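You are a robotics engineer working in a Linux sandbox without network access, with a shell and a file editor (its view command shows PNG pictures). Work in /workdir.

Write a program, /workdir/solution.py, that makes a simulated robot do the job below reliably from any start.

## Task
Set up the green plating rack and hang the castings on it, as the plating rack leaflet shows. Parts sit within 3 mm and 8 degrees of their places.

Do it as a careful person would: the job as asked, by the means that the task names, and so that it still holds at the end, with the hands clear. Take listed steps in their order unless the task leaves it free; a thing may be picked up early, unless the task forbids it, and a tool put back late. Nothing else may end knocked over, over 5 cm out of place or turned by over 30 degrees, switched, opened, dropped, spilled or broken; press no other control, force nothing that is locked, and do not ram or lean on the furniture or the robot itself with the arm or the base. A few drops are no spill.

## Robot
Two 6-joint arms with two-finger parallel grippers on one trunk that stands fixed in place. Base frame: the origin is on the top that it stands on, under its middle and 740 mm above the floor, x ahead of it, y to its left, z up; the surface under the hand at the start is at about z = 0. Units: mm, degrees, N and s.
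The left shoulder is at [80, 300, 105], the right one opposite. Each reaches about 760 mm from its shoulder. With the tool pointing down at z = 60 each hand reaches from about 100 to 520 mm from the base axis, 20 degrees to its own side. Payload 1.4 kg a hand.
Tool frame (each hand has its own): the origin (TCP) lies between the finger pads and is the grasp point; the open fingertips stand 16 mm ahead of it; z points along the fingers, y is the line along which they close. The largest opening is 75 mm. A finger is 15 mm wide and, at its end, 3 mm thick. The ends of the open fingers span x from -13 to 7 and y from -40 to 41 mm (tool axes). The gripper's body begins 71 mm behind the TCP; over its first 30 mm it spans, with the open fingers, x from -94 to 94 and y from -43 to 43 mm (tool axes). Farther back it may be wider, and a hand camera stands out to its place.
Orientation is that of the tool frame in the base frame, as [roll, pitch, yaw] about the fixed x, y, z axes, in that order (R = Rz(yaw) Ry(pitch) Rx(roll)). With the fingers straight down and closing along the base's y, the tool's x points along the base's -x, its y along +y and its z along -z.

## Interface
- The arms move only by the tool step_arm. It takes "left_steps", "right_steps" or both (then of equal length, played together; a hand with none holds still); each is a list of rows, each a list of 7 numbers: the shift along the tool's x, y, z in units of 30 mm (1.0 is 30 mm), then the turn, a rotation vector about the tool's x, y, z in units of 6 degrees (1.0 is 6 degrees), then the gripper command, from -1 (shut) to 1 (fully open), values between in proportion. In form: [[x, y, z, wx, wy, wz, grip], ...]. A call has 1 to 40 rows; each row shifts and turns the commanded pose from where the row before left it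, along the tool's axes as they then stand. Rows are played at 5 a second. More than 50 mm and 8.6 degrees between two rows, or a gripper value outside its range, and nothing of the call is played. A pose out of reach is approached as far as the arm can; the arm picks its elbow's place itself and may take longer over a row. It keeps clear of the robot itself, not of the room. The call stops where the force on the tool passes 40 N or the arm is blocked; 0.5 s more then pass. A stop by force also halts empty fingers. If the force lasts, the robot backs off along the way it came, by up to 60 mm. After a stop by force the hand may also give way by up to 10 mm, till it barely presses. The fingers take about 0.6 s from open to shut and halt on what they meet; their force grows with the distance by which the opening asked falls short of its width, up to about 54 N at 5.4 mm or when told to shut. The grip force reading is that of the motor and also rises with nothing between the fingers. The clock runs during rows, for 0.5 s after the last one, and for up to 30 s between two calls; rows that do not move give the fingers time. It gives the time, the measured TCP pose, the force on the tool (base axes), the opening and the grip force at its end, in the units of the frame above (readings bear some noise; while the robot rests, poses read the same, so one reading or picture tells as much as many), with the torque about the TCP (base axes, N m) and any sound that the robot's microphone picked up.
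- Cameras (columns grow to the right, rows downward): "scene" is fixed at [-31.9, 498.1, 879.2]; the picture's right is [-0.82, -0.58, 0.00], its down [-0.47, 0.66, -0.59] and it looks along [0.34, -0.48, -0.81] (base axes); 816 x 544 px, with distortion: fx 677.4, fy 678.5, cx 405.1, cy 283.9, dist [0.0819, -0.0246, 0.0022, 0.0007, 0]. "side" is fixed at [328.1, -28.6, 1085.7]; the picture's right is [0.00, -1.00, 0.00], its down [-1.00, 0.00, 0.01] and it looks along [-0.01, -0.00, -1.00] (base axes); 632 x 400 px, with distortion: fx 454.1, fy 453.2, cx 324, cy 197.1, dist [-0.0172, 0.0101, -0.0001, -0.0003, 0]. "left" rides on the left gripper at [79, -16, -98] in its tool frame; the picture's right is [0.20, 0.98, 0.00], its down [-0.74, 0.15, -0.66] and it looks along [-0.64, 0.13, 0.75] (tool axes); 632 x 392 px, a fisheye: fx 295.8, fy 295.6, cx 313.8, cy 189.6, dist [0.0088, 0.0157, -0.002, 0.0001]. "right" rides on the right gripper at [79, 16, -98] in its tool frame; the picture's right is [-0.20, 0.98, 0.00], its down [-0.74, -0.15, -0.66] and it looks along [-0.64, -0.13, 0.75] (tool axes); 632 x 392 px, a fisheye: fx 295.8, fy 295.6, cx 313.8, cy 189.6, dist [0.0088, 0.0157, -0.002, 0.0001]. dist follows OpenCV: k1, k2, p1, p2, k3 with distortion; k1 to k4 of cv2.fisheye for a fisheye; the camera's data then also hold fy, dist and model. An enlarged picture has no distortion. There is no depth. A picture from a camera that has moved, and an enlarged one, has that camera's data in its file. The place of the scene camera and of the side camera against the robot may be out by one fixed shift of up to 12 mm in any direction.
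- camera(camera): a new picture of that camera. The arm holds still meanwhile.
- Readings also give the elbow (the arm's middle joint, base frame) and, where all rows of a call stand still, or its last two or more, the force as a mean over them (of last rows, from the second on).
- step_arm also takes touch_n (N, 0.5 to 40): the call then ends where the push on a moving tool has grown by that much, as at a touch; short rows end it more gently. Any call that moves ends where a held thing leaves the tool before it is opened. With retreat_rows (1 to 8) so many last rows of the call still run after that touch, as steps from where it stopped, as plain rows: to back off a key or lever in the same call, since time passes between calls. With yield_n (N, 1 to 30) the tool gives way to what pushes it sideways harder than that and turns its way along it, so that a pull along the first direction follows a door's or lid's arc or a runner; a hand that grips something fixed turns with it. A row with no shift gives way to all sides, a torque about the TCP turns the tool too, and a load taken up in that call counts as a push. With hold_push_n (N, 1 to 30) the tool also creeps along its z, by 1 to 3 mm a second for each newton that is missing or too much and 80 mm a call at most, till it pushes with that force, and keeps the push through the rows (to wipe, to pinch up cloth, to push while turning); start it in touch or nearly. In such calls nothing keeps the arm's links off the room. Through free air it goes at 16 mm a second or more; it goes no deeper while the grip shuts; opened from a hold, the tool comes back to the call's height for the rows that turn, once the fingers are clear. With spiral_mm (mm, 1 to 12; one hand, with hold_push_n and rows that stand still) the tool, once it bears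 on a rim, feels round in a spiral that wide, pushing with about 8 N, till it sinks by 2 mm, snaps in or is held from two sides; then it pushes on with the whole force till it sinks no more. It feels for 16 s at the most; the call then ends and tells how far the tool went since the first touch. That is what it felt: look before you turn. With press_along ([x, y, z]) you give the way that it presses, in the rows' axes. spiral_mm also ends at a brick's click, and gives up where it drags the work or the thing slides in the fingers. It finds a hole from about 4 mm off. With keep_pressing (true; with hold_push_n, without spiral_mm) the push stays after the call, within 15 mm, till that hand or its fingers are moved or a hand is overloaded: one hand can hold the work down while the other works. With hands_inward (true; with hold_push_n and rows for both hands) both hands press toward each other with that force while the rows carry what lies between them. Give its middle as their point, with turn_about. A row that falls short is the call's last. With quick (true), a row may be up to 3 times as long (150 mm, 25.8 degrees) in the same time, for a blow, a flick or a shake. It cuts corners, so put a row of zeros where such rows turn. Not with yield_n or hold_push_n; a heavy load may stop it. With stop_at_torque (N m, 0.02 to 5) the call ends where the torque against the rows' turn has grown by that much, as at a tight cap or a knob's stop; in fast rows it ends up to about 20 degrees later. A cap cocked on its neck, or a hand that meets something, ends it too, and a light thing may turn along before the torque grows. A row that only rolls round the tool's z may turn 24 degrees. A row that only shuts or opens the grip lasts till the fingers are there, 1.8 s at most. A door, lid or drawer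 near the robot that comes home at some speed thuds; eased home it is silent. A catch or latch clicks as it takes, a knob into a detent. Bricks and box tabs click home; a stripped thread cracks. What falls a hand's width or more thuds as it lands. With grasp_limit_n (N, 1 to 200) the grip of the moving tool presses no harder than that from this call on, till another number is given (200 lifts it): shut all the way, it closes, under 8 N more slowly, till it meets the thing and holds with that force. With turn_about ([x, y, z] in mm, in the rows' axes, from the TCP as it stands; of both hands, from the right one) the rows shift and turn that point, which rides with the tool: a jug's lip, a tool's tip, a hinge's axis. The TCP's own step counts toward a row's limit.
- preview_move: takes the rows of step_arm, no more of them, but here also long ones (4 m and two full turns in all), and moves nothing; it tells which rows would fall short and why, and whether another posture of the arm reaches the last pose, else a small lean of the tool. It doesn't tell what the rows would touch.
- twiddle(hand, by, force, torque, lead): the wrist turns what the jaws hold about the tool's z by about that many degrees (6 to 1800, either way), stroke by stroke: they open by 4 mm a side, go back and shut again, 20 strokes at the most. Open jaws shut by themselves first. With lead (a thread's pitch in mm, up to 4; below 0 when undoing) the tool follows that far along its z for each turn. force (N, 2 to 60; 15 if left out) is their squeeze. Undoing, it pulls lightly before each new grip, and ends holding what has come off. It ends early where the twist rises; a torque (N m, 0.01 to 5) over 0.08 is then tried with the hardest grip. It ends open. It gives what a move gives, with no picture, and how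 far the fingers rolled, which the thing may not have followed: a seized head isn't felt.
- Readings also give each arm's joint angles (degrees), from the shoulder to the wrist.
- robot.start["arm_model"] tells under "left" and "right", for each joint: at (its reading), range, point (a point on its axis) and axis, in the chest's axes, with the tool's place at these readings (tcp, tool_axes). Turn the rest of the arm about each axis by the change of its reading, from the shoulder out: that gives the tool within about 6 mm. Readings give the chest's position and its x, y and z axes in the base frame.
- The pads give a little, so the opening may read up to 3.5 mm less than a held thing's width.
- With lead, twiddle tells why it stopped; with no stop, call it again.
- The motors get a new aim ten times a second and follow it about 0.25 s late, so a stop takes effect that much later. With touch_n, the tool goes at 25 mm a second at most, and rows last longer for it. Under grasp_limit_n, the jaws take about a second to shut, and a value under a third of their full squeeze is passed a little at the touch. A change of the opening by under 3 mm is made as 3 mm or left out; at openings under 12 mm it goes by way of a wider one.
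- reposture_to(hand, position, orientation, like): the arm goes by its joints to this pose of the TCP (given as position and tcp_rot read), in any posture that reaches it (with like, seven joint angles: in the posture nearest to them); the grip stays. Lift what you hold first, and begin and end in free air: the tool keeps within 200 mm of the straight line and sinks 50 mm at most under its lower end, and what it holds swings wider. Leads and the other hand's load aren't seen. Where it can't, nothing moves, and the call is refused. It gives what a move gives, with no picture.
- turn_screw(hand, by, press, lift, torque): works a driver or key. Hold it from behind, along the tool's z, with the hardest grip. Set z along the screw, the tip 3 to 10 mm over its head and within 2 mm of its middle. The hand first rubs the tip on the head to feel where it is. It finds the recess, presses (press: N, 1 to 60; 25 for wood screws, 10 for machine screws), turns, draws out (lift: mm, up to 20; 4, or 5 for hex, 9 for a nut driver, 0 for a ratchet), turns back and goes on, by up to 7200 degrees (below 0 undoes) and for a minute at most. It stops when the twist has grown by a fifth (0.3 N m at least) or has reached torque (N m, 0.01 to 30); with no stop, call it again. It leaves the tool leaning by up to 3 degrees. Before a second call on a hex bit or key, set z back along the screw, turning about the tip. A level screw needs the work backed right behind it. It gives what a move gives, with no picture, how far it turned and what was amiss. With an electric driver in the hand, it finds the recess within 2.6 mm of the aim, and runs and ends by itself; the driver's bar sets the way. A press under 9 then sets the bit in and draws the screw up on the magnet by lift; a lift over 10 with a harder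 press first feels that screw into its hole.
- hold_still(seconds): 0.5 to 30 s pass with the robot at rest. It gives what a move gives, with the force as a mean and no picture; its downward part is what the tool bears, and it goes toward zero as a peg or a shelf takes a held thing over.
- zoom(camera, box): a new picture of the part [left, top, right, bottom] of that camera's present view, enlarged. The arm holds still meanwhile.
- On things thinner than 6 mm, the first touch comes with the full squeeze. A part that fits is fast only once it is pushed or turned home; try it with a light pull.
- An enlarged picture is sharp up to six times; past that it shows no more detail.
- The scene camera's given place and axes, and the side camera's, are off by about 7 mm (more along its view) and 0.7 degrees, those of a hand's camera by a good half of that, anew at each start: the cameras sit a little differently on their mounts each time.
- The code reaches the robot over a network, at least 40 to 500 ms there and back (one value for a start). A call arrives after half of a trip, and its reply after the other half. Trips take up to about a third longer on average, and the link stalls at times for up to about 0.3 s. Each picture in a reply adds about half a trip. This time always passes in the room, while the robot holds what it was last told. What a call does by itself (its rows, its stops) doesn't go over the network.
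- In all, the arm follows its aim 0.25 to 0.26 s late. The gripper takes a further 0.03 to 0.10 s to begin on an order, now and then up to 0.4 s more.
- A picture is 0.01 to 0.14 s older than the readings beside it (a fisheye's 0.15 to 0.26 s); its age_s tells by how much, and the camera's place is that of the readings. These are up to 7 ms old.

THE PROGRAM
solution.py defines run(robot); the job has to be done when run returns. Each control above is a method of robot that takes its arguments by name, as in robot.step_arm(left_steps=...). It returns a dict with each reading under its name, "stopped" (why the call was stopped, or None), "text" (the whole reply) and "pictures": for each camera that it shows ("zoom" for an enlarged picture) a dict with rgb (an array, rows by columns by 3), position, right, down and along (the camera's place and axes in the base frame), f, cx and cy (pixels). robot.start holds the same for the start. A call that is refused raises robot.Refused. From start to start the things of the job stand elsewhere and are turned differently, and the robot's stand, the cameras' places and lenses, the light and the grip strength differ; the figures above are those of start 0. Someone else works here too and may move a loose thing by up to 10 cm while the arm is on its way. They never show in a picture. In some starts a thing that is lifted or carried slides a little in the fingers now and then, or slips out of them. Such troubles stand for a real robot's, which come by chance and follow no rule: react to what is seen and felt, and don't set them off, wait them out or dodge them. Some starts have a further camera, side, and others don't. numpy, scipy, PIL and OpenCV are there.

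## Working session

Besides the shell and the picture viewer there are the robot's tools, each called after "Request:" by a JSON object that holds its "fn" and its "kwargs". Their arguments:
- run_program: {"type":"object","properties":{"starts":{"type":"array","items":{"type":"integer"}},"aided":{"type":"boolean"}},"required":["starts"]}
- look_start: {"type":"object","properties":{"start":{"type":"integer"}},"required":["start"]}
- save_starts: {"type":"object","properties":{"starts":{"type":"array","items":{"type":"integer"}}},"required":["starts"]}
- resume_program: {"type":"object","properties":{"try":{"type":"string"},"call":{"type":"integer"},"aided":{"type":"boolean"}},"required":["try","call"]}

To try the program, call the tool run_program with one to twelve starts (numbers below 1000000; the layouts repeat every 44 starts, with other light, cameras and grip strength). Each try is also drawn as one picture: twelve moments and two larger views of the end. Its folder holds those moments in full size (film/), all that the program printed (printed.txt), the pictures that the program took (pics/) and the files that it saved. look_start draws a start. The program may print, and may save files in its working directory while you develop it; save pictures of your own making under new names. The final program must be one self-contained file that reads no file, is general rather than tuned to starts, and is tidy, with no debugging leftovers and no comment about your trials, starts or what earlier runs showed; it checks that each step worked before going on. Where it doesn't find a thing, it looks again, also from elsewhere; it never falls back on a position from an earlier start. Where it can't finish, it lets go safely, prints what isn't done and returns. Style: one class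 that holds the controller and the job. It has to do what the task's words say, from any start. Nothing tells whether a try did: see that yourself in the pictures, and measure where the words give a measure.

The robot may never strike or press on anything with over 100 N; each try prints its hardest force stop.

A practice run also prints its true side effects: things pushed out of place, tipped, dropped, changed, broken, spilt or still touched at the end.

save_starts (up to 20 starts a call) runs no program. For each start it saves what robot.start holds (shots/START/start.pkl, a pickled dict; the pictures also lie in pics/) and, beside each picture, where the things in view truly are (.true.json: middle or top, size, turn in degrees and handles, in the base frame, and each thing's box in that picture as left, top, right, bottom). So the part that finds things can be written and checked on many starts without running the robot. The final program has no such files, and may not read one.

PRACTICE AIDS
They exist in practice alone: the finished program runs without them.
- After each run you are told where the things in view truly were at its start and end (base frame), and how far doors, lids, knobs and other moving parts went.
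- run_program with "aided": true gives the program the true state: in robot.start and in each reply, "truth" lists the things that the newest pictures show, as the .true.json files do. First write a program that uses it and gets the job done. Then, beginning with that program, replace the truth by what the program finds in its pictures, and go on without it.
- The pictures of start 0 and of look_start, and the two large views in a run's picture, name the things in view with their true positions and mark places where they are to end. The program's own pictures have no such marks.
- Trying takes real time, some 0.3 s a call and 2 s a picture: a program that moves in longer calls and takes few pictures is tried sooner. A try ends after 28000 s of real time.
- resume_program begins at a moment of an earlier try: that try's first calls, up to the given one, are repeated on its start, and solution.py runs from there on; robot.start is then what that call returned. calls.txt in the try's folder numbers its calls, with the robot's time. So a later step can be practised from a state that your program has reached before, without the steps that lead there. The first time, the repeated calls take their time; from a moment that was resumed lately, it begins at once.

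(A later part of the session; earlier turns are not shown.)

Request:
{"fn": "run_program", "kwargs": {"starts": [0], "aided": true}}

```text
start 0: the program ran to its end; ended at 106 s after 65 calls; force stops 0; side effects: none; picture: runs/005_start0/film.png
truly, at the start (base frame, mm): plating rack frame middle [393.0, 29.0, 108.0], turned -92.0 degrees; pronged bar middle [368.0, 214.0, 9.0], turned -4.0 degrees; pronged bar middle [418.0, 280.0, 9.0], turned 1.0 degrees; pronged bar middle [398.0, 354.0, 9.0], turned -5.0 degrees; cast ring middle [273.0, -87.0, 12.0], turned 178.0 degrees; cast ring middle [163.0, 4.0, 12.0], turned -35.0 degrees; cast ring middle [355.0, -337.0, 12.0], turned 143.0 degrees; cast ring middle [269.0, 26.0, 12.0], turned 91.0 degrees; cast medium hoop middle [329.0, -228.0, 20.0], turned -83.0 degrees; cast medium hoop middle [368.0, -223.0, 20.0], turned -83.0 degrees; cast medium hoop middle [408.0, -218.0, 20.0], turned -83.0 degrees; cast medium hoop middle [448.0, -213.0, 20.0], turned -83.0 degrees; cast large hoop middle [322.0, -172.0, 23.0], turned -83.0 degrees; cast large hoop middle [361.0, -167.0, 23.0], turned -83.0 degrees; cast large hoop middle [401.0, -162.0, 23.0], turned -83.0 degrees; cast large hoop middle [441.0, -157.0, 23.0], turned -83.0 degrees
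truly, at the end (base frame, mm): plating rack frame middle [393.0, 29.0, 108.0], turned -92.0 degrees; pronged bar middle [368.0, 214.0, 9.0], turned -4.0 degrees; pronged bar middle [418.0, 280.0, 9.0], turned 1.0 degrees; pronged bar middle [398.0, 354.0, 9.0], turned -5.0 degrees; cast ring middle [273.0, -87.0, 12.0], turned 178.0 degrees; cast ring middle [163.0, 4.0, 12.0], turned -35.0 degrees; cast ring middle [355.0, -337.0, 12.0], turned 143.0 degrees; cast ring middle [269.0, 26.0, 12.0], turned 91.0 degrees; cast medium hoop middle [329.0, -228.0, 20.0], turned -83.0 degrees; cast medium hoop middle [368.0, -223.0, 20.0], turned -83.0 degrees; cast medium hoop middle [408.0, -218.0, 20.0], turned -83.0 degrees; cast medium hoop middle [448.0, -213.0, 20.0], turned -83.0 degrees; cast large hoop middle [322.0, -172.0, 23.0], turned -83.0 degrees; cast large hoop middle [361.0, -167.0, 23.0], turned -83.0 degrees; cast large hoop middle [401.0, -162.0, 23.0], turned -83.0 degrees; cast large hoop middle [441.0, -157.0, 23.0], turned -83.0 degrees
```

```bash
cd /workdir; cat > mont.py <<'E'
import sys
from PIL import Image
out=sys.argv[1]; n=int(sys.argv[2]); sc=float(sys.argv[3]); fs=sys.argv[4:]
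ims=[Image.open(f) for f in fs]
ims=[m.resize((int(m.size[0]*sc),int(m.size[1]*sc)),Image.LANCZOS) for m in ims]
w=max(i.size[0] for i in ims);h=max(i.size[1] for i in ims)
M=Image.new('RGB',(w*n,h*((len(ims)+n-1)//n)))
for i,m in enumerate(ims): M.paste(m,((i%n)*w,(i//n)*h))
M.save(out)
E
d=$(ls -d runs/* | tail -1); python3 mont.py m.png 4 0.55 $(ls $d/pics/*zoom.png | head -12); python3 mont.py m2.png 2 1 $(ls $d/pics/*zoom.png | tail -10 | sed -n '1p;4p;7p;8p;9p;10p')
```

```text
(no output)
```

View /workdir/m.png

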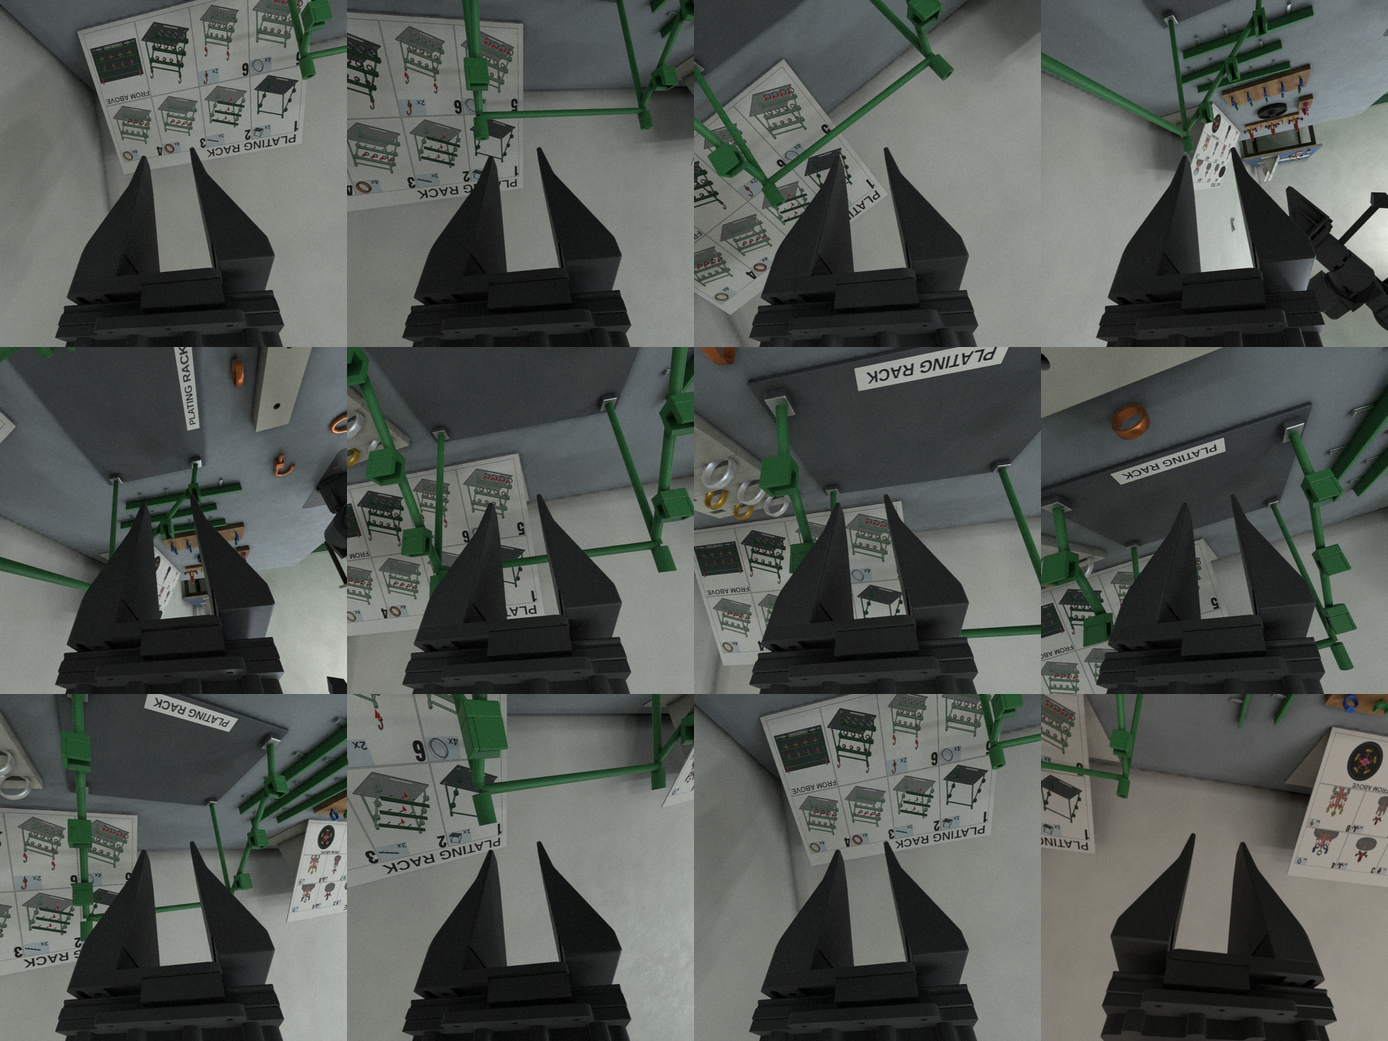

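View /workdir/m2.png

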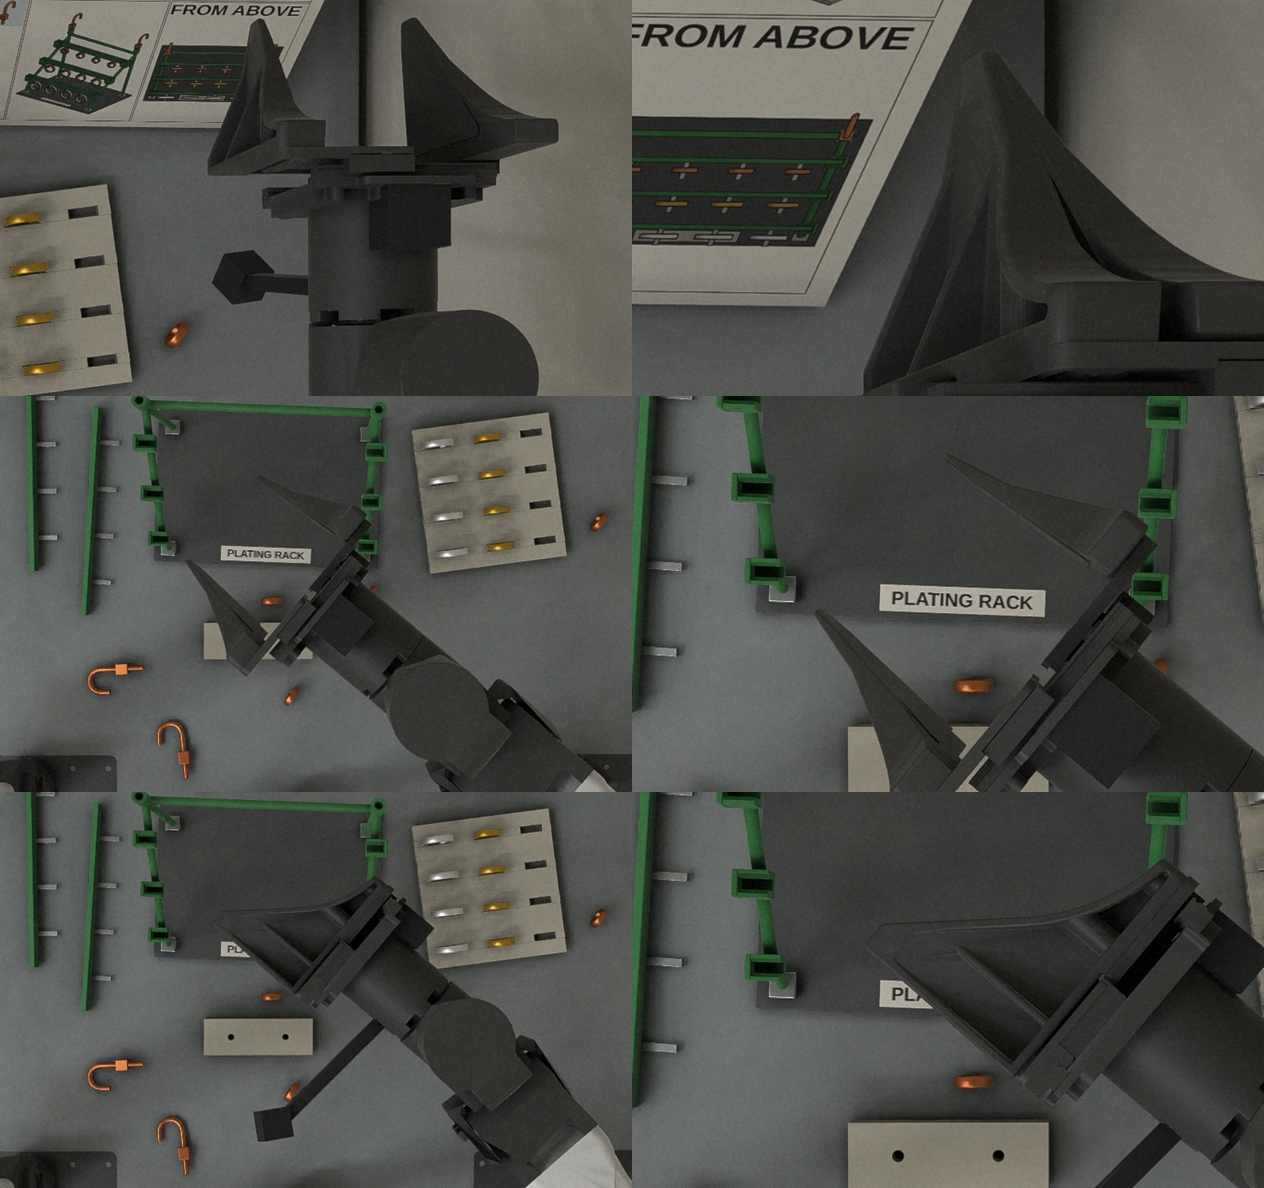

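```bash
cd /workdir; cat > util.py <<'E'
from base1 import *
def camT(p): 
    R=np.array([p['right'],p['down'],p['along']]).T;u,_,v=np.linalg.svd(R);return T_(p['position'],u@v)
def proj(p,P,C=None):
    C=camT(p) if C is None else C
    X=(np.asarray(P,float)-C[:3,3])@C[:3,:3]
    return np.stack([p['cx']+p['f']*X[...,0]/X[...,2],p['cy']+p['f']*X[...,1]/X[...,2]],-1)
def rect(p,O,U,V,ur,vr,s,C=None,step=10,gam=0.7,grid=True):
    u=np.arange(ur[0],ur[1],1/s);v=np.arange(vr[1],vr[0],-1/s)
    P=np.array(O)+u[None,:,None]*np.array(U)+v[:,None,None]*np.array(V)
    m=proj(p,P,C).astype(np.float32)
    im=cv2.remap(p['rgb'],m[...,0],m[...,1],cv2.INTER_CUBIC);im=(255*(im/255.)**gam).astype(np.uint8)[...,::-1].copy();o=im.copy()
    for a in range(-(-ur[0]//step)*step,ur[1],step):
        x=int(round((a-ur[0])*s));cv2.line(o,(x,0),(x,im.shape[0]),(0,255,255),1);cv2.putText(im,str(a),(x+1,10),0,.33,(0,0,255))
    for a in range(-(-vr[0]//step)*step,vr[1],step):
        y=int(round((vr[1]-a)*s));cv2.line(o,(0,y),(im.shape[1],y),(0,255,255),1);cv2.putText(im,str(a),(0,y-1),0,.33,(0,0,255))
    return cv2.addWeighted(im,.8,o,.2,0) if grid else im
def tile(ims,n):
    h=max(i.shape[0] for i in ims);w=max(i.shape[1] for i in ims);M=np.zeros((h*((len(ims)+n-1)//n),w*n,3),np.uint8)
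    for k,i in enumerate(ims): M[k//n*h:k//n*h+i.shape[0],k%n*w:k%n*w+i.shape[1]]=i
    return M
E
python3 -c "
from util import *
L=pickle.load(open('runs/005_start0/log.pkl','rb'))
o=[]
for k,ax in((-1,0),(-3,1)):
  e=L[k];a=e['read'];R=rpy(a['right_tcp_rot']);o.append(rect(e['pic'],a['right_position'],R[:,ax],R[:,2],(-110,90),(-130,40),3.5,gam=.5))
for k,ax in((-2,0),(-4,1)):
  e=L[k];a=e['read'];R=rpy(a['right_tcp_rot']);o.append(rect(e['pic'],a['right_position']-R[:,0]*44*ax,R[:,ax],R[:,2],(-140,140),(-300,40),1.75,gam=.5,step=20))
cv2.imwrite('m.png',tile(o,2))
M=pickle.load(open('runs/005_start0/mv.pkl','rb'))
pq={}
for m in M:
  if m['h'] in pq and m['h']=='right': print(np.sign(m['qc']-pq[m['h']]).astype(int),(m['q']-m['qc']).round(2),m['qc'].round())
  pq[m['h']]=m['qc']
"
```

```text
[-1 -1 -1 -1 -1 -1] [ 0.51 -0.06  1.21  0.78  0.83  0.74] [ -9. -17.  80.  72.  -7.  -7.]
[ 1  1 -1  1  1  1] [-0.89 -0.4   0.84  0.38 -1.17 -0.78] [ 15. -16.  79.  73.  11.  11.]
[ 1  1 -1 -1  1  1] [-0.45 -1.1   1.49  0.9  -0.77 -0.73] [41.  4. 75. 58. 15. 15.]
[ 1  1  1 -1 -1  1] [-0.5  -1.24 -0.3   0.85  0.28 -0.87] [43.  8. 80. 44.  9. 50.]
[-1  1 -1  1 -1 -1] [ 0.31 -1.34  1.43 -1.07  0.84  0.57] [ 34.  21.  54.  69. -30. -36.]
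[ 1  1  1  1  1 -1] [-0.46 -1.12  0.92 -0.97 -0.82  0.32] [ 45.  31.  54.  80. -13. -41.]
[ 1 -1  1 -1  1  1] [-0.4  -1.06  0.21  0.22 -0.89 -0.84] [49. 31. 56. 72. 22. 45.]
[ 1 -1  1 -1  1  1] [-0.48  1.1  -0.52  0.76 -0.73 -0.8 ] [50. 15. 92. 53. 23. 46.]
[ 1  1  1 -1 -1  1] [-0.37 -1.03 -0.64  1.03  0.36 -0.58] [58. 21. 93. 44. 16. 57.]
[-1 -1  1  1 -1 -1] [ 0.21  0.73 -0.6  -0.79  0.29  0.52] [52. -1. 99. 49. 12. 18.]
[-1 -1  1 -1 -1 -1] [ 0.2   0.56 -0.72  1.36  0.52  0.7 ] [ 32. -10. 108.  17.   2.   1.]
[-1 -1 -1  1  1  1] [-0.15  0.08  1.25 -1.3  -1.01 -0.88] [ 15. -16.  79.  73.  11.  11.]
[-1 -1  1 -1 -1 -1] [ 0.07  0.47  0.52 -0.66  0.65  0.58] [ -9. -17.  80.  72.  -7.  -7.]
[ 1  1  1 -1  1  1] [-0.78 -0.89 -0.52  1.27 -1.08 -0.58] [  0. -13.  98.   5.  -0.   0.]
[0 0 0 0 0 0] [-0.6  -0.81 -0.05  0.73 -0.7  -0.48] [  0. -13.  98.   5.  -0.   0.]
[ 1 -1  1  1 -1  1] [-0.44  0.43 -0.31  0.23 -0.54  0.18] [ 49. -14.  99.   6.  -1.   0.]
[0 0 0 0 0 0] [-0.53  0.46 -0.27  0.17 -0.63  0.17] [ 49. -14.  99.   6.  -1.   0.]
[-1 -1  1 -1 -1  1] [ 0.38  0.56 -0.48  0.93  0.7  -0.96] [ 40. -16. 110.  -4. -10.  90.]
```

View /workdir/m.png

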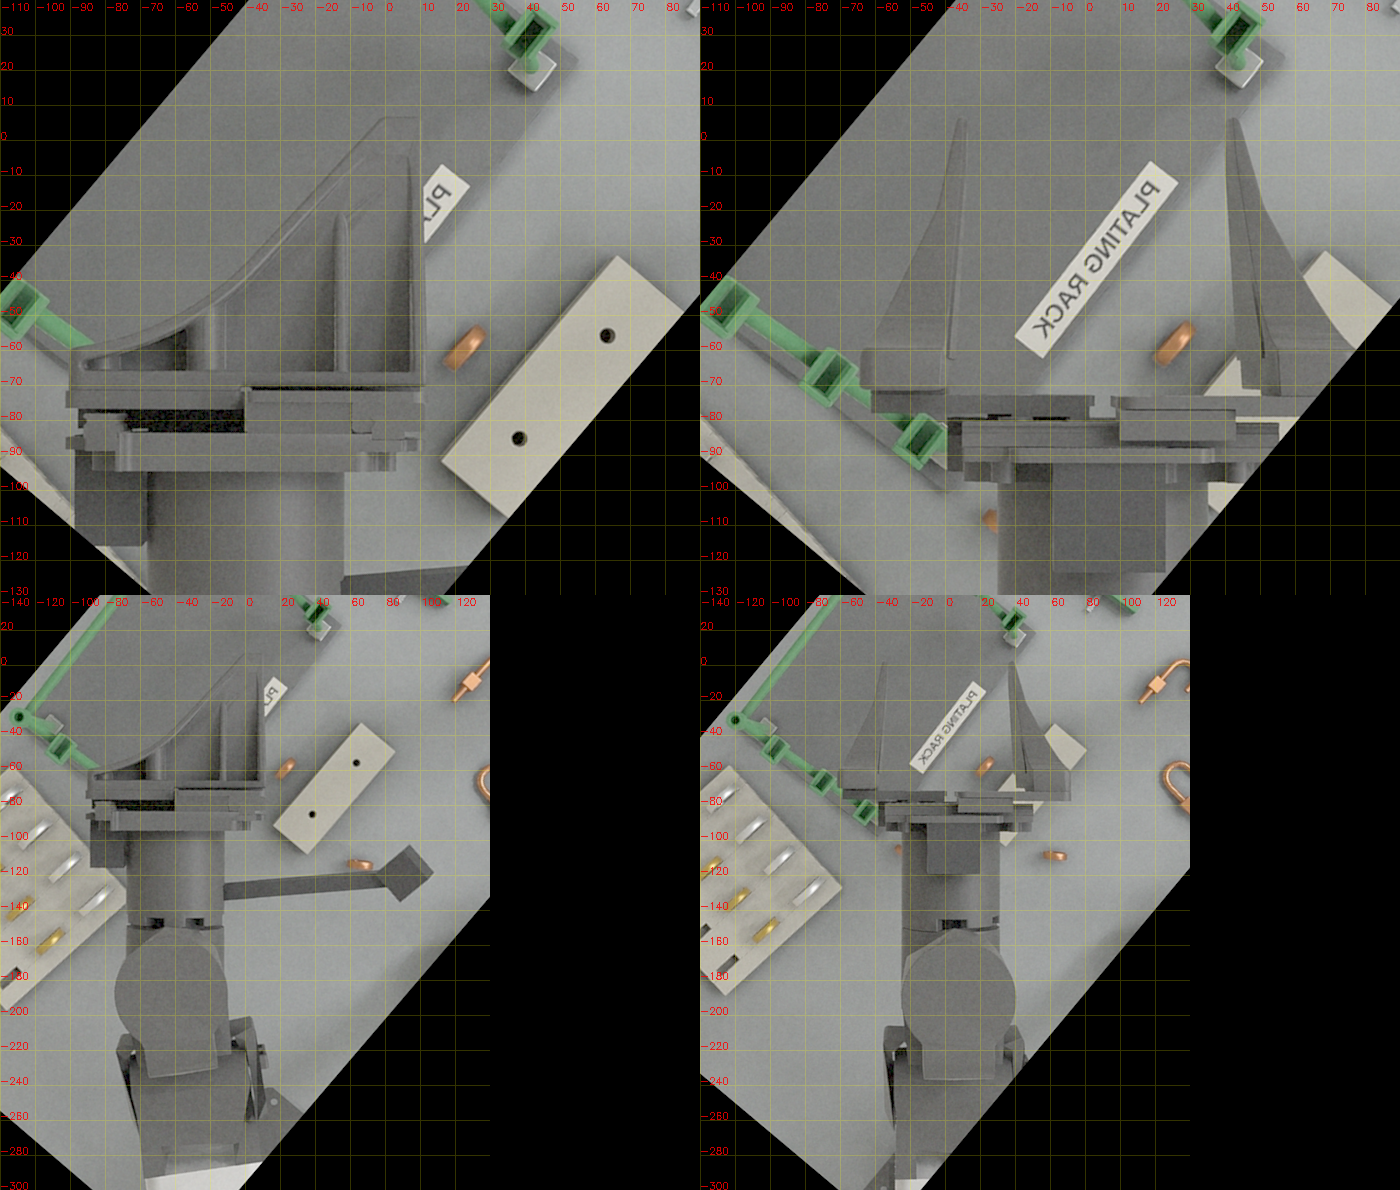

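```bash
cd /workdir; cat > t.py <<'E'
def hz(b,h,P,half,tag):
    p=b.r.start['pictures'][h];T0=T_(b.r.start[h+'_position'],rpy(b.r.start[h+'_tcp_rot']))
    C=b.pose(h)@np.linalg.inv(T0)@T_(p['position'],np.array([p['right'],p['down'],p['along']]).T)
    X=(np.array(P)-C[:3,3])@C[:3,:3];r=np.hypot(*X[:2]);th=np.arctan2(r,X[2])
    u=p['cx']+p['f']*th*X[0]/r;v=p['cy']+p['f']*th*X[1]/r;k=half*p['f']/np.linalg.norm(X)
    try: b.pic(h,[int(u-k),int(max(0,v-k)),int(u+k),int(v+min(v,k))],tag)
    except b.r.Refused as e: print(tag,u,v,e)
V=[('right',[300,-250,300],(0,25,0),[([393,29,100],0)]),
('right',[330,-60,270],(60,25,0),[([452,-80,205],35),([417,-79,165],35),([393,29,100],0)]),
('right',[300,30,240],(30,15,10),[([393,29,100],0)]),
('right',[330,30,150],(80,10,0),[([380,137,115],40),([336,138,65],40),([393,29,100],0)]),
('right',[190,120,70],(75,0,0),[([195,195,5],50),([115,135,5],50)]),
('right',[200,-60,50],(40,0,0),[([273,-87,12],30),([230,40,12],80)]),
('right',[330,-210,110],(10,0,0),[([385,-215,12],120),([326,-200,20],65)]),
('right',[540,-270,190],(0,20,0),[([565,-300,45],70)]),
('right',[300,-330,300],(0,30,0),[]),
('left',[300,300,300],(0,25,0),[]),
('left',[330,130,270],(-50,25,0),[([460,134,205],35),([393,29,100],0)]),
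('left',[300,260,200],(-40,10,0),[([393,29,100],0)]),
('left',[270,260,60],(0,25,0),[([300,210,9],40),([350,275,9],30)]),
('left',[330,300,70],(60,0,0),[([398,354,9],120),([375,350,9],30)]),
('left',[330,300,150],(0,10,0),[]),
('left',[200,520,300],(60,30,0),[]),
]
def run(robot):
    b=B(robot)
    for h in SG: b.go(h,[380,300*SG[h],200],ori(0,20)); b.go(h,[330,330*SG[h],320],ori(0,45))
    for h,p,o,Z in V:
        b.go(h,p,ori(*o),still=1)
        for P,half in Z:
            if half: hz(b,h,P,half,'close')
            else: b.pic(h,[136,0,496,240],'rack')
    for c in('side','scene'):
        b.zat(c,[393,29,100],260 if c=='scene' else 190,'rack')
    b.zat('side',[565,-300,45],110,'leaf');b.zat('side',[400,280,9],200,'bars');b.zat('scene',[400,280,9],200,'bars')
    b.save()
E
cat > chk.py <<'E'
exec(open('base1.py').read());exec(open('t.py').read())
for h,p,o,_ in V:
    q=ik(h,T_(p,ori(*o)))
    if not ok(q): print(h,p,q)
E
python3 chk.py; cat base1.py t.py > solution.py
```

```text
right [300, -250, 300] [13.41658944 -4.90258991 66.67469895 93.82972447  5.62746329 12.19904991]
right [330, -60, 270] [ 39.98339249  17.78402969  49.26623797  89.28960199  -8.31753679 -18.27149697]
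right [300, 30, 240] [ 50.05587807  40.92535947  18.72481158 102.81057297  -3.9451423   21.98453077]
right [330, 30, 150] [ 51.63374894  40.57539611  42.50294412  88.10224615  -4.73235448 -28.00110336]
right [190, 120, 70] [73.0014306  55.54495143 35.38645674 89.06859182 -0.         -1.9985694 ]
right [540, -270, 190] None
right [300, -330, 300] [ -8.74748202 -10.76666951  73.36800669  87.68808474  -4.36097915  -7.59023906]
left [300, 300, 300] [ 0.         -6.28123834 67.96338099 93.31785734 -0.          0.        ]
left [330, 130, 270] [-30.36120065   6.66633801  63.4021815   86.22123614   8.16576661  17.9219025 ]
left [200, 520, 300] [57.01328286 -7.26803253 70.67618687 86.62555772 -1.49285124 -2.58715855]
```

```bash
cd /workdir; python3 - <<'E'
s=open('t.py').read()
s=s.replace("[540,-270,190],(0,20,0)","[505,-270,170],(0,20,0)").replace("def run(robot)","""for i,(h,p,o,Z) in enumerate(V):
    o=list(o)
    while not ok(ik(h,T_(p,ori(*o)))): o[1]+=2
    V[i]=(h,p,o,Z)
def run(robot)""")
open('t.py','w').write(s)
E
timeout 20 python3 chk.py && cat base1.py t.py > solution.py && echo ok
```

```text
ok
```

Request:
{"fn": "run_program", "kwargs": {"starts": [0], "aided": true}}

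```text
start 0: the program ran to its end; ended at 73 s after 47 calls; force stops 0; side effects: none; picture: runs/006_start0/film.png
truly, at the start (base frame, mm): plating rack frame middle [393.0, 29.0, 108.0], turned -92.0 degrees; pronged bar middle [368.0, 214.0, 9.0], turned -4.0 degrees; pronged bar middle [418.0, 280.0, 9.0], turned 1.0 degrees; pronged bar middle [398.0, 354.0, 9.0], turned -5.0 degrees; cast ring middle [273.0, -87.0, 12.0], turned 178.0 degrees; cast ring middle [163.0, 4.0, 12.0], turned -35.0 degrees; cast ring middle [355.0, -337.0, 12.0], turned 143.0 degrees; cast ring middle [269.0, 26.0, 12.0], turned 91.0 degrees; cast medium hoop middle [329.0, -228.0, 20.0], turned -83.0 degrees; cast medium hoop middle [368.0, -223.0, 20.0], turned -83.0 degrees; cast medium hoop middle [408.0, -218.0, 20.0], turned -83.0 degrees; cast medium hoop middle [448.0, -213.0, 20.0], turned -83.0 degrees; cast large hoop middle [322.0, -172.0, 23.0], turned -83.0 degrees; cast large hoop middle [361.0, -167.0, 23.0], turned -83.0 degrees; cast large hoop middle [401.0, -162.0, 23.0], turned -83.0 degrees; cast large hoop middle [441.0, -157.0, 23.0], turned -83.0 degrees
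truly, at the end (base frame, mm): plating rack frame middle [393.0, 29.0, 108.0], turned -92.0 degrees; pronged bar middle [368.0, 214.0, 9.0], turned -4.0 degrees; pronged bar middle [418.0, 280.0, 9.0], turned 1.0 degrees; pronged bar middle [398.0, 354.0, 9.0], turned -5.0 degrees; cast ring middle [273.0, -87.0, 12.0], turned 178.0 degrees; cast ring middle [163.0, 4.0, 12.0], turned -35.0 degrees; cast ring middle [355.0, -337.0, 12.0], turned 143.0 degrees; cast ring middle [269.0, 26.0, 12.0], turned 91.0 degrees; cast medium hoop middle [329.0, -228.0, 20.0], turned -83.0 degrees; cast medium hoop middle [368.0, -223.0, 20.0], turned -83.0 degrees; cast medium hoop middle [408.0, -218.0, 20.0], turned -83.0 degrees; cast medium hoop middle [448.0, -213.0, 20.0], turned -83.0 degrees; cast large hoop middle [322.0, -172.0, 23.0], turned -83.0 degrees; cast large hoop middle [361.0, -167.0, 23.0], turned -83.0 degrees; cast large hoop middle [401.0, -162.0, 23.0], turned -83.0 degrees; cast large hoop middle [441.0, -157.0, 23.0], turned -83.0 degrees
```

```bash
cd /workdir; python3 -c "
from util import *
L=pickle.load(open('runs/006_start0/log.pkl','rb'))
o=[]
for i,e in enumerate(L):
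  if e['tag']=='close':
    im=cv2.resize((255*(e['pic']['rgb'][::-1,::-1,::-1]/255.)**.7).astype(np.uint8),(400,400),interpolation=cv2.INTER_AREA);cv2.putText(im,str(i),(5,20),0,.7,(0,0,255));o.append(im)
cv2.imwrite('m.png',tile(o,4))
"
```

```text
(no output)
```

View /workdir/m.png

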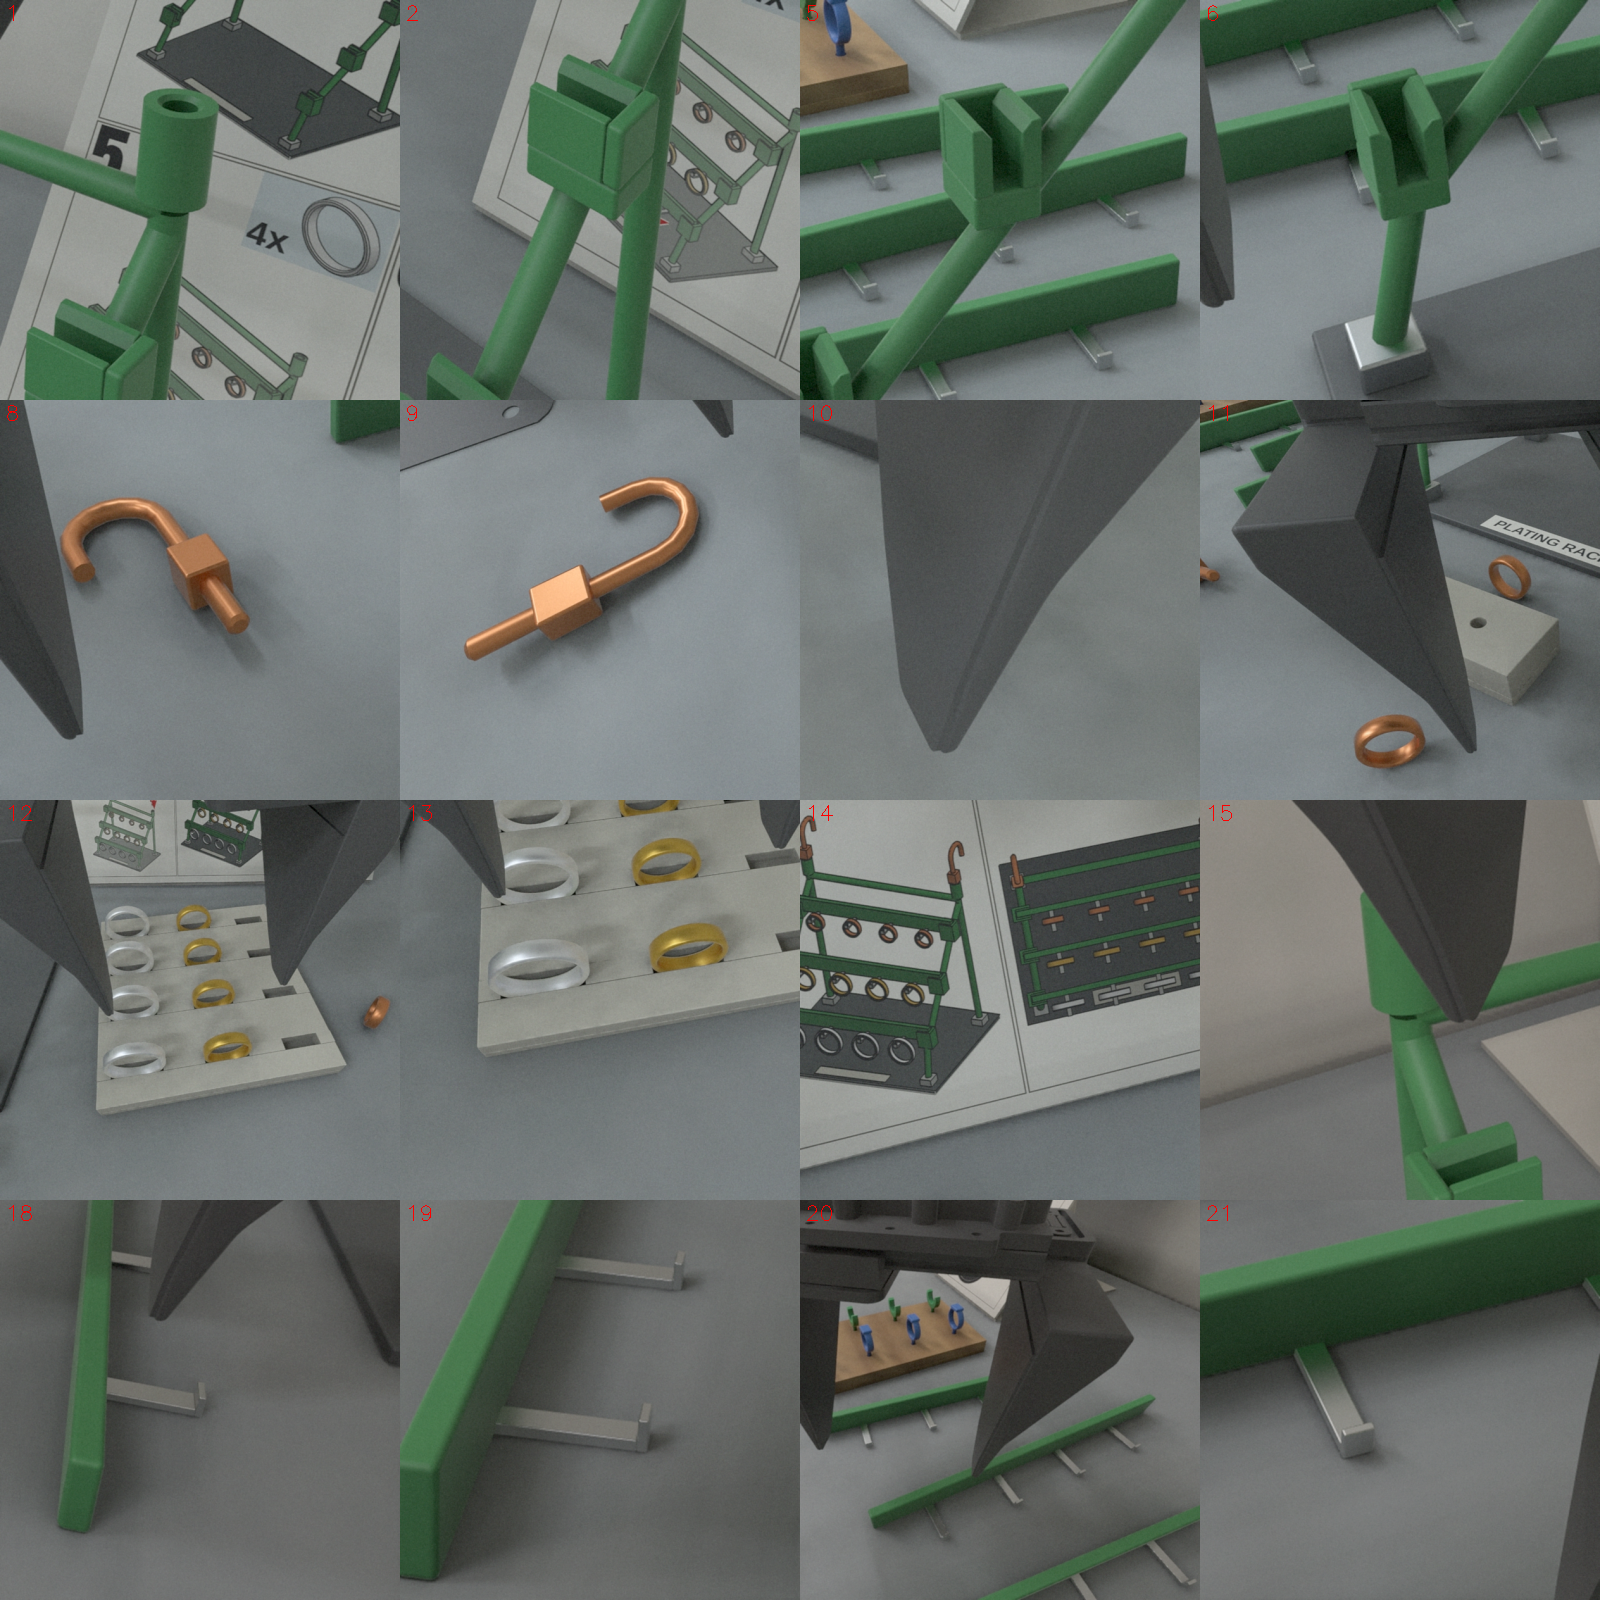

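```bash
cd /workdir; cat > vis0.py <<'E'
from util import *
from scipy.optimize import least_squares
I3=np.eye(3)
def unit(v): v=np.asarray(v,float);return v/(np.linalg.norm(v,axis=-1,keepdims=True)+1e-12)
def ap(T,P): return np.asarray(P,float)@T[:3,:3].T+T[:3,3]
CNT={'list':None,'i':0}
def cnt(x):
    n=max(2,int(round(x)))
    if CNT['list'] is None: return n
    if CNT['i']>=len(CNT['list']): CNT['list'].append(n)
    CNT['i']+=1;return CNT['list'][CNT['i']-1]
def rows(P,t,n1,n2,r):
    E=np.zeros((len(P),13));E[:,:3]=P;E[:,3:6]=t;E[:,6:9]=n1;E[:,9:12]=n2;E[:,12]=r;return E
def line(a,b,sp):
    n=cnt(np.linalg.norm(b-a)/sp);return a+(b-a)*((np.arange(n)+.5)/n)[:,None]
def box(lo,hi,r=0.,sp=3.):
    lo,hi=np.minimum(lo,hi)*1.,np.maximum(lo,hi)*1.;c=(lo+hi)/2;h=(hi-lo)/2-r;E=[]
    for k in range(3):
        t,u,v=np.roll(I3,-k,0)
        for a in(u,-u):
            for b in(v,-v): m=c+h*(a+b);E.append(rows(line(m-h*t,m+h*t,sp),t,a,b,r))
    S=np.array([[x,y,z] for x in(-1,1) for y in(-1,1) for z in(-1,1)])
    return np.vstack(E),[c+S*(h+.7*r)]
def circ(t,n):
    u=unit(np.cross(t,I3[np.argmin(abs(t))]));a=np.arange(n)[:,None]*2*np.pi/n;return u*np.cos(a)+np.cross(t,u)*np.sin(a)
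def rod(a,b,r,sp=4.,caps=''):
    a,b=np.array(a,float),np.array(b,float);t=unit(b-a);E=[rows(line(a,b,sp),t,0,0,r)];N=circ(t,16)
    for k,p,s in(('a',a,-1),('b',b,1)):
        if k in caps: E.append(rows(p+r*N,np.cross(t,N),s*t,N,0))
    return np.vstack(E),[np.vstack([a+r*N,b+r*N])]
def join(L): return np.vstack([l[0] for l in L]),sum([l[1] for l in L],[])
def px(p,X): return X[...,:2]/np.maximum(X[...,2:],1)*p['f']+[p['cx'],p['cy']]
def paint(p,hulls,T):
    m=np.zeros(p['rgb'].shape[:2],np.uint8)
    for H in hulls:
        X=ap(T,H)
        if X[:,2].min()<5: continue
        cv2.fillConvexPoly(m,cv2.convexHull((np.clip(px(p,X),-2e4,2e4)*8).round().astype(np.int32)),1,8,3)
    return m
def outline(E,T):
    X=ap(T,E[:,:3]);R=T[:3,:3];n=unit(np.cross(E[:,3:6]@R.T,X))
    n=np.vstack([n,-n]);E=np.vstack([E,E]);X=np.vstack([X,X])+n*E[:,12:];no=n@R
    return X,unit(n[:,:2]),((no*E[:,6:9]).sum(1)>=0)&((no*E[:,9:12]).sum(1)>=0)&(X[:,2]>20)
def samp(F,u,b=0): return cv2.remap(F,u[...,0].astype(np.float32),u[...,1].astype(np.float32),cv2.INTER_LINEAR,borderMode=cv2.BORDER_REPLICATE)
def visible(p,S,T,hide=None):
    X,m,v=outline(S[0],T);u=px(p,X);h,w=p['rgb'].shape[:2]
    v&=(u>4).all(1)&(u<[w-5,h-5]).all(1);i=np.nonzero(v)[0]
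    M=paint(p,S[1],T)
    for d in(1.7,3.5):
        o=(u[i]+d*m[i]).round().astype(int);i=i[M[o[:,1],o[:,0]]==0]
    if hide is not None: o=u[i].round().astype(int);i=i[hide[o[:,1],o[:,0]]==0]
    return i,X[i],u[i],m[i]
def search(F,u,m,rng,thr):
    s=np.arange(-rng-2,rng+2.1,1.);V=samp(F,u[:,None]+s[None,:,None]*m[:,None]);G=(V[:,:-2]-V[:,2:])/2;s=s[1:-1]
    pk=(G[:,1:-1]>=G[:,:-2])&(G[:,1:-1]>G[:,2:])&(G[:,1:-1]>thr)
    sc=pk*np.sqrt(np.abs(G[:,1:-1]))*np.exp(-(s[1:-1]/rng)**2);k=sc.argmax(1)+1;r=np.arange(len(u))
    a,b,c=G[r,k-1],G[r,k],G[r,k+1]
    return s[k]+np.clip(.5*(a-c)/np.minimum(a-2*b+c,-1e-6),-.5,.5),sc.max(1)>0
def feat(p,kind):
    f=cv2.GaussianBlur(p['rgb'].astype(np.float32),(0,0),.8);R,G,B=f[...,0],f[...,1],f[...,2]
    return G-np.maximum(R,B) if kind=='green' else R-B
def fit(p,S,T,F,ranges=(30,24,18,12,8,5,3,3),thr=3,hide=None):
    for rng in ranges:
        i,X,u,m=visible(p,S,T,hide);d,g=search(F,u,m,rng,thr);n=len(i)
        i,X,m,tg=i[g],X[g],m[g],(u+d[:,None]*m)[g]
        for _ in range(4):
            e=((tg-px(p,X))*m).sum(1);w=1/(1+(e/(rng/5))**2);c=X.mean(0)
            A=np.c_[m,-(m*X[:,:2]).sum(1)/X[:,2]]*p['f']/X[:,2:];J=np.c_[A,np.cross(X-c,A)*np.pi/180]
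            x=np.linalg.solve(J.T@(J*w[:,None])+np.diag([.01]*3+[.1]*3)*rng**2/9,J.T@(w*e))
            R=rv(x[3:]);D=T_(c-R@c+x[:3],R);T=D@T;X=ap(D,X)
    return T,dict(i=i,m=m,tg=tg,e=e,n=n,good=(abs(e)<1).sum()/n)
def shift(p,S,T,F,rng=70,thr=12):
    M=paint(p,S[1],T).astype(np.float32);A=(F>thr).astype(np.float32)
    M,A=[cv2.resize(x,None,fx=.25,fy=.25,interpolation=cv2.INTER_AREA) for x in(M,A)];k=rng//4
    A=cv2.GaussianBlur(A,(0,0),1)-cv2.GaussianBlur(A,(0,0),6)
    C=cv2.matchTemplate(np.pad(A,k),M,cv2.TM_CCORR);y,x=np.unravel_index(C.argmax(),C.shape)
    ys,xs=np.nonzero(M);c=np.array([xs.mean()*4-p['cx'],ys.mean()*4-p['cy'],p['f']])
    return T_([0,0,0],rv(np.degrees(np.cross(unit(c),unit(c+[(x-k)*4,(y-k)*4,0])))))@T
def draw(p,S,T,z=1,info=None):
    im=cv2.resize((255*(p['rgb'][...,::-1]/255.)**.7).astype(np.uint8),None,fx=z,fy=z,interpolation=cv2.INTER_CUBIC)
    for u in visible(p,S,T)[2]: cv2.circle(im,tuple((((u+.5)*z-.5)*8).round().astype(int)),8,(0,0,255),-1,16,3)
    return im
def bundle(build,P,free,obs,kind,iters=3,ranges=(8,5,3),thr=3):
    P=dict(P)
    for it in range(iters):
        CNT['list']=[];CNT['i']=0;S=build(P)
        for o in obs: o['T'],o['c']=fit(o['p'],S,o['T'],feat(o['p'],kind),ranges if it<iters-1 else ranges+(3,),thr,o.get('hide'))
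        def res(S,o,T): c=o['c'];return ((c['tg']-px(o['p'],outline(S[0],T)[0][c['i']]))*c['m']).sum(1)
        for _ in range(4):
            CNT['i']=0;S=build(P);Ss=[]
            for k in free: CNT['i']=0;Ss.append(build({**P,k:P[k]+.01}))
            H=np.eye(len(free))*.5;g=np.zeros(len(free));back=[]
            for o in obs:
                e=res(S,o,o['T']);w=1/np.sqrt(1+(e/(ranges[-1]/4))**2)
                A=np.array([(res(s,o,o['T'])-e)/.01 for s in Ss]).T*w[:,None]
                Bm=np.array([(res(S,o,o['T']@T_(d[:3],rv(d[3:])))-e)/.01 for d in np.eye(6)*.01]).T*w[:,None]
                Pi=np.linalg.pinv(Bm);A2=A-Bm@(Pi@A);H+=A2.T@A2;g+=A2.T@(e*w);back.append((Pi,A,e*w))
            x=-np.linalg.solve(H,g)
            for k,v in zip(free,x): P[k]+=v
            for o,(Pi,A,e) in zip(obs,back): d=-Pi@(e+A@x);o['T']=o['T']@T_(d[:3],rv(d[3:]))
    CNT['list']=None
    return P
E
cat > ba_rack.py <<'E'
from vis0 import *
P=dict(y=107.5,xr=63,xf=-72,r=4,rc=3.5,zc=193,xc=63,zt=215,rs=7,zs=195,x0=-61,dx=44.5,z0=73,dz=51,ph=22,pw=7.5,yi=98,yo=119,zf=10,ax=0,az=-19,bx=0,bz=-19,cx=63,cz=193,fx=0,fz=-19,rb=.7)
def build(P):
    g=type('o',(),P);L=[rod([g.xc,-g.y,g.zc],[g.xc,g.y,g.zc],g.rc)]
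    for s in(-1,1):
        y=s*g.y;L+=[rod([g.xr,y,g.zf+2],[g.xr,y,g.zc],g.r),rod([g.xr,y,g.zs],[g.xr,y,g.zt],g.rs,2,'ab'),rod([g.xf,y,g.zf+2],[g.x0+g.fx,y,g.z0+g.fz],g.r)]
        for k in range(3):
            x,z=g.x0+k*g.dx,g.z0+k*g.dz
            L.append(box([x-g.pw,s*g.yi,z-g.ph],[x+g.pw,s*g.yo,z],g.rb))
            L.append(rod([x+g.ax,y,z+g.az],[x+g.dx+g.bx,y,z+g.dz+g.bz] if k<2 else [g.cx,y,g.cz],g.r))
    return join(L)
if __name__=='__main__':
  L=[e for r in('005','006') for e in pickle.load(open(f'runs/{r}_start0/log.pkl','rb')) if e['tag']=='rack']
  W=T_([393,29,0],rv([0,0,-2]));obs=[];S=build(P)
  for k,e in enumerate(L):
    p=e['pic'];F=feat(p,'green');T=np.linalg.inv(camT(p))@W
    if k in(0,10,11,21): continue
    T=shift(p,S,T,F);T,c=fit(p,S,T,F,(16,12,12,8,8,5,3));obs.append(dict(p=p,T=T,c=c,e=e,k=k))
  print([round(o['c']['good'],2) for o in obs])
  free=[k for k in P if k not in('y','xr','zt','zf','az','bz','cz','fz','rb')]
  P=bundle(build,P,free,obs,'green',3,(12,8));P=bundle(build,P,free,obs,'green',3,(5,3))
  print({k:round(float(v),2) for k,v in P.items()});S=build(P)
  for o in obs:
    C=W@np.linalg.inv(o['T']);C0=camT(o['p']);print(o['k'],o['e']['cam'],o['c']['n'],round(o['c']['good'],2),np.median(abs(o['c']['e'])).round(2),(C[:3,3]-C0[:3,3]).round(1),lg(C[:3,:3]@C0[:3,:3].T).round(1))
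  pickle.dump((P,obs),open('rack_ba.pkl','wb'))
  cv2.imwrite('m.png',tile([draw(o['p'],S,o['T']) for o in obs if o['k'] in(5,24,26,27)],2))
E
python3 ba_rack.py
```

```text
[np.float64(0.73), np.float64(0.75), np.float64(0.6), np.float64(0.4), np.float64(0.49), np.float64(0.35), np.float64(0.3), np.float64(0.34), np.float64(0.69), np.float64(0.79), np.float64(0.71), np.float64(0.66), np.float64(0.39), np.float64(0.37), np.float64(0.23), np.float64(0.23), np.float64(0.32), np.float64(0.74), np.float64(0.63), np.float64(0.68), np.float64(0.6), np.float64(0.3), np.float64(0.61), np.float64(0.41), np.float64(0.59), np.float64(0.7)]
{'y': 107.5, 'xr': 63.0, 'xf': -69.79, 'r': 3.76, 'rc': 3.67, 'zc': 190.43, 'xc': 62.85, 'zt': 215.0, 'rs': 6.73, 'zs': 193.39, 'x0': -60.28, 'dx': 44.78, 'z0': 77.74, 'dz': 49.78, 'ph': 22.68, 'pw': 7.47, 'yi': 99.63, 'yo': 119.26, 'zf': 10.0, 'ax': 6.24, 'az': -19.0, 'bx': 5.78, 'bz': -19.0, 'cx': 72.04, 'cz': 193.0, 'fx': 1.39, 'fz': -19.0, 'rb': 0.7}
1 right 386 0.95 0.18 [-3.9  0.5 -5.8] [0.2 0.1 0.1]
2 right 348 0.99 0.18 [-2.9  0.8 -5.1] [-0.6 -0.1  0.1]
3 right 355 0.89 0.29 [-6.4  1.1 -4.3] [-0.3  0.7 -0.6]
4 right 359 0.52 0.17 [-4.5 -3.  -4.4] [ 0.   0.3 -0.6]
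5 right 542 0.83 0.21 [-3.5  0.3 -5.1] [-0.1 -0.   0.5]
6 right 416 0.45 0.18 [-2.5  0.1 -5.5] [-0.2 -0.2 -0.3]
7 right 577 0.58 0.22 [-1.8 -0.3 -5. ] [-0.4 -0.4 -0.3]
8 right 598 0.78 0.23 [-5.2  3.  -4.8] [ 0.4 -0.2 -0.7]
9 right 264 0.94 0.22 [-3.8  2.7 -5.5] [0.3 0.5 0.2]
12 left 342 0.99 0.2 [ 0.8  6.1 -1.6] [ 2.9  2.  -1.6]
13 left 349 0.99 0.16 [ 2.6  7.9 -6. ] [ 3.2  1.2 -1.6]
14 left 359 0.98 0.21 [ 1.5  3.5 -1.3] [ 1.7  1.1 -1.8]
15 left 353 0.54 0.22 [4.5 3.9 1.3] [ 1.8  1.5 -2. ]
16 left 464 0.74 0.2 [ 3.4  8.7 -0.5] [ 2.8  2.4 -2.4]
17 left 405 0.37 0.19 [ 3.1  7.7 -0.2] [ 2.8  2.4 -2.2]
18 left 589 0.57 0.29 [ 5.5 11.2 -1.8] [ 3.4  1.4 -2.3]
19 left 585 0.73 0.25 [ 3.3  6.  -0.8] [ 3.   1.4 -2. ]
20 left 266 0.97 0.21 [-0.5  3.1 -5.2] [ 2.9  2.2 -1.1]
22 right 231 0.93 0.18 [-2.6  2.8 -6.6] [ 0.9 -0.8  0.1]
23 right 625 0.93 0.19 [-5.5 -1.3 -5. ] [-0.1  0.2 -0.7]
24 right 601 0.93 0.19 [-4.9 -0.1 -4.6] [-0.2 -0.2 -0.1]
25 right 313 0.58 0.25 [-4.4 -3.8 -3.5] [-0.4  0.  -0.9]
26 left 638 0.9 0.24 [2.4 3.9 1.1] [ 2.1  1.8 -1.7]
27 left 567 0.6 0.23 [ 3.4 -0.9  2.8] [ 0.4  2.5 -2.3]
28 side 549 0.99 0.2 [2.4 2.8 0.6] [ 0.1 -0.2  0.2]
29 scene 619 0.97 0.14 [ 4.5 -8.  -7.6] [-0.1  0.4 -0.1]
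```

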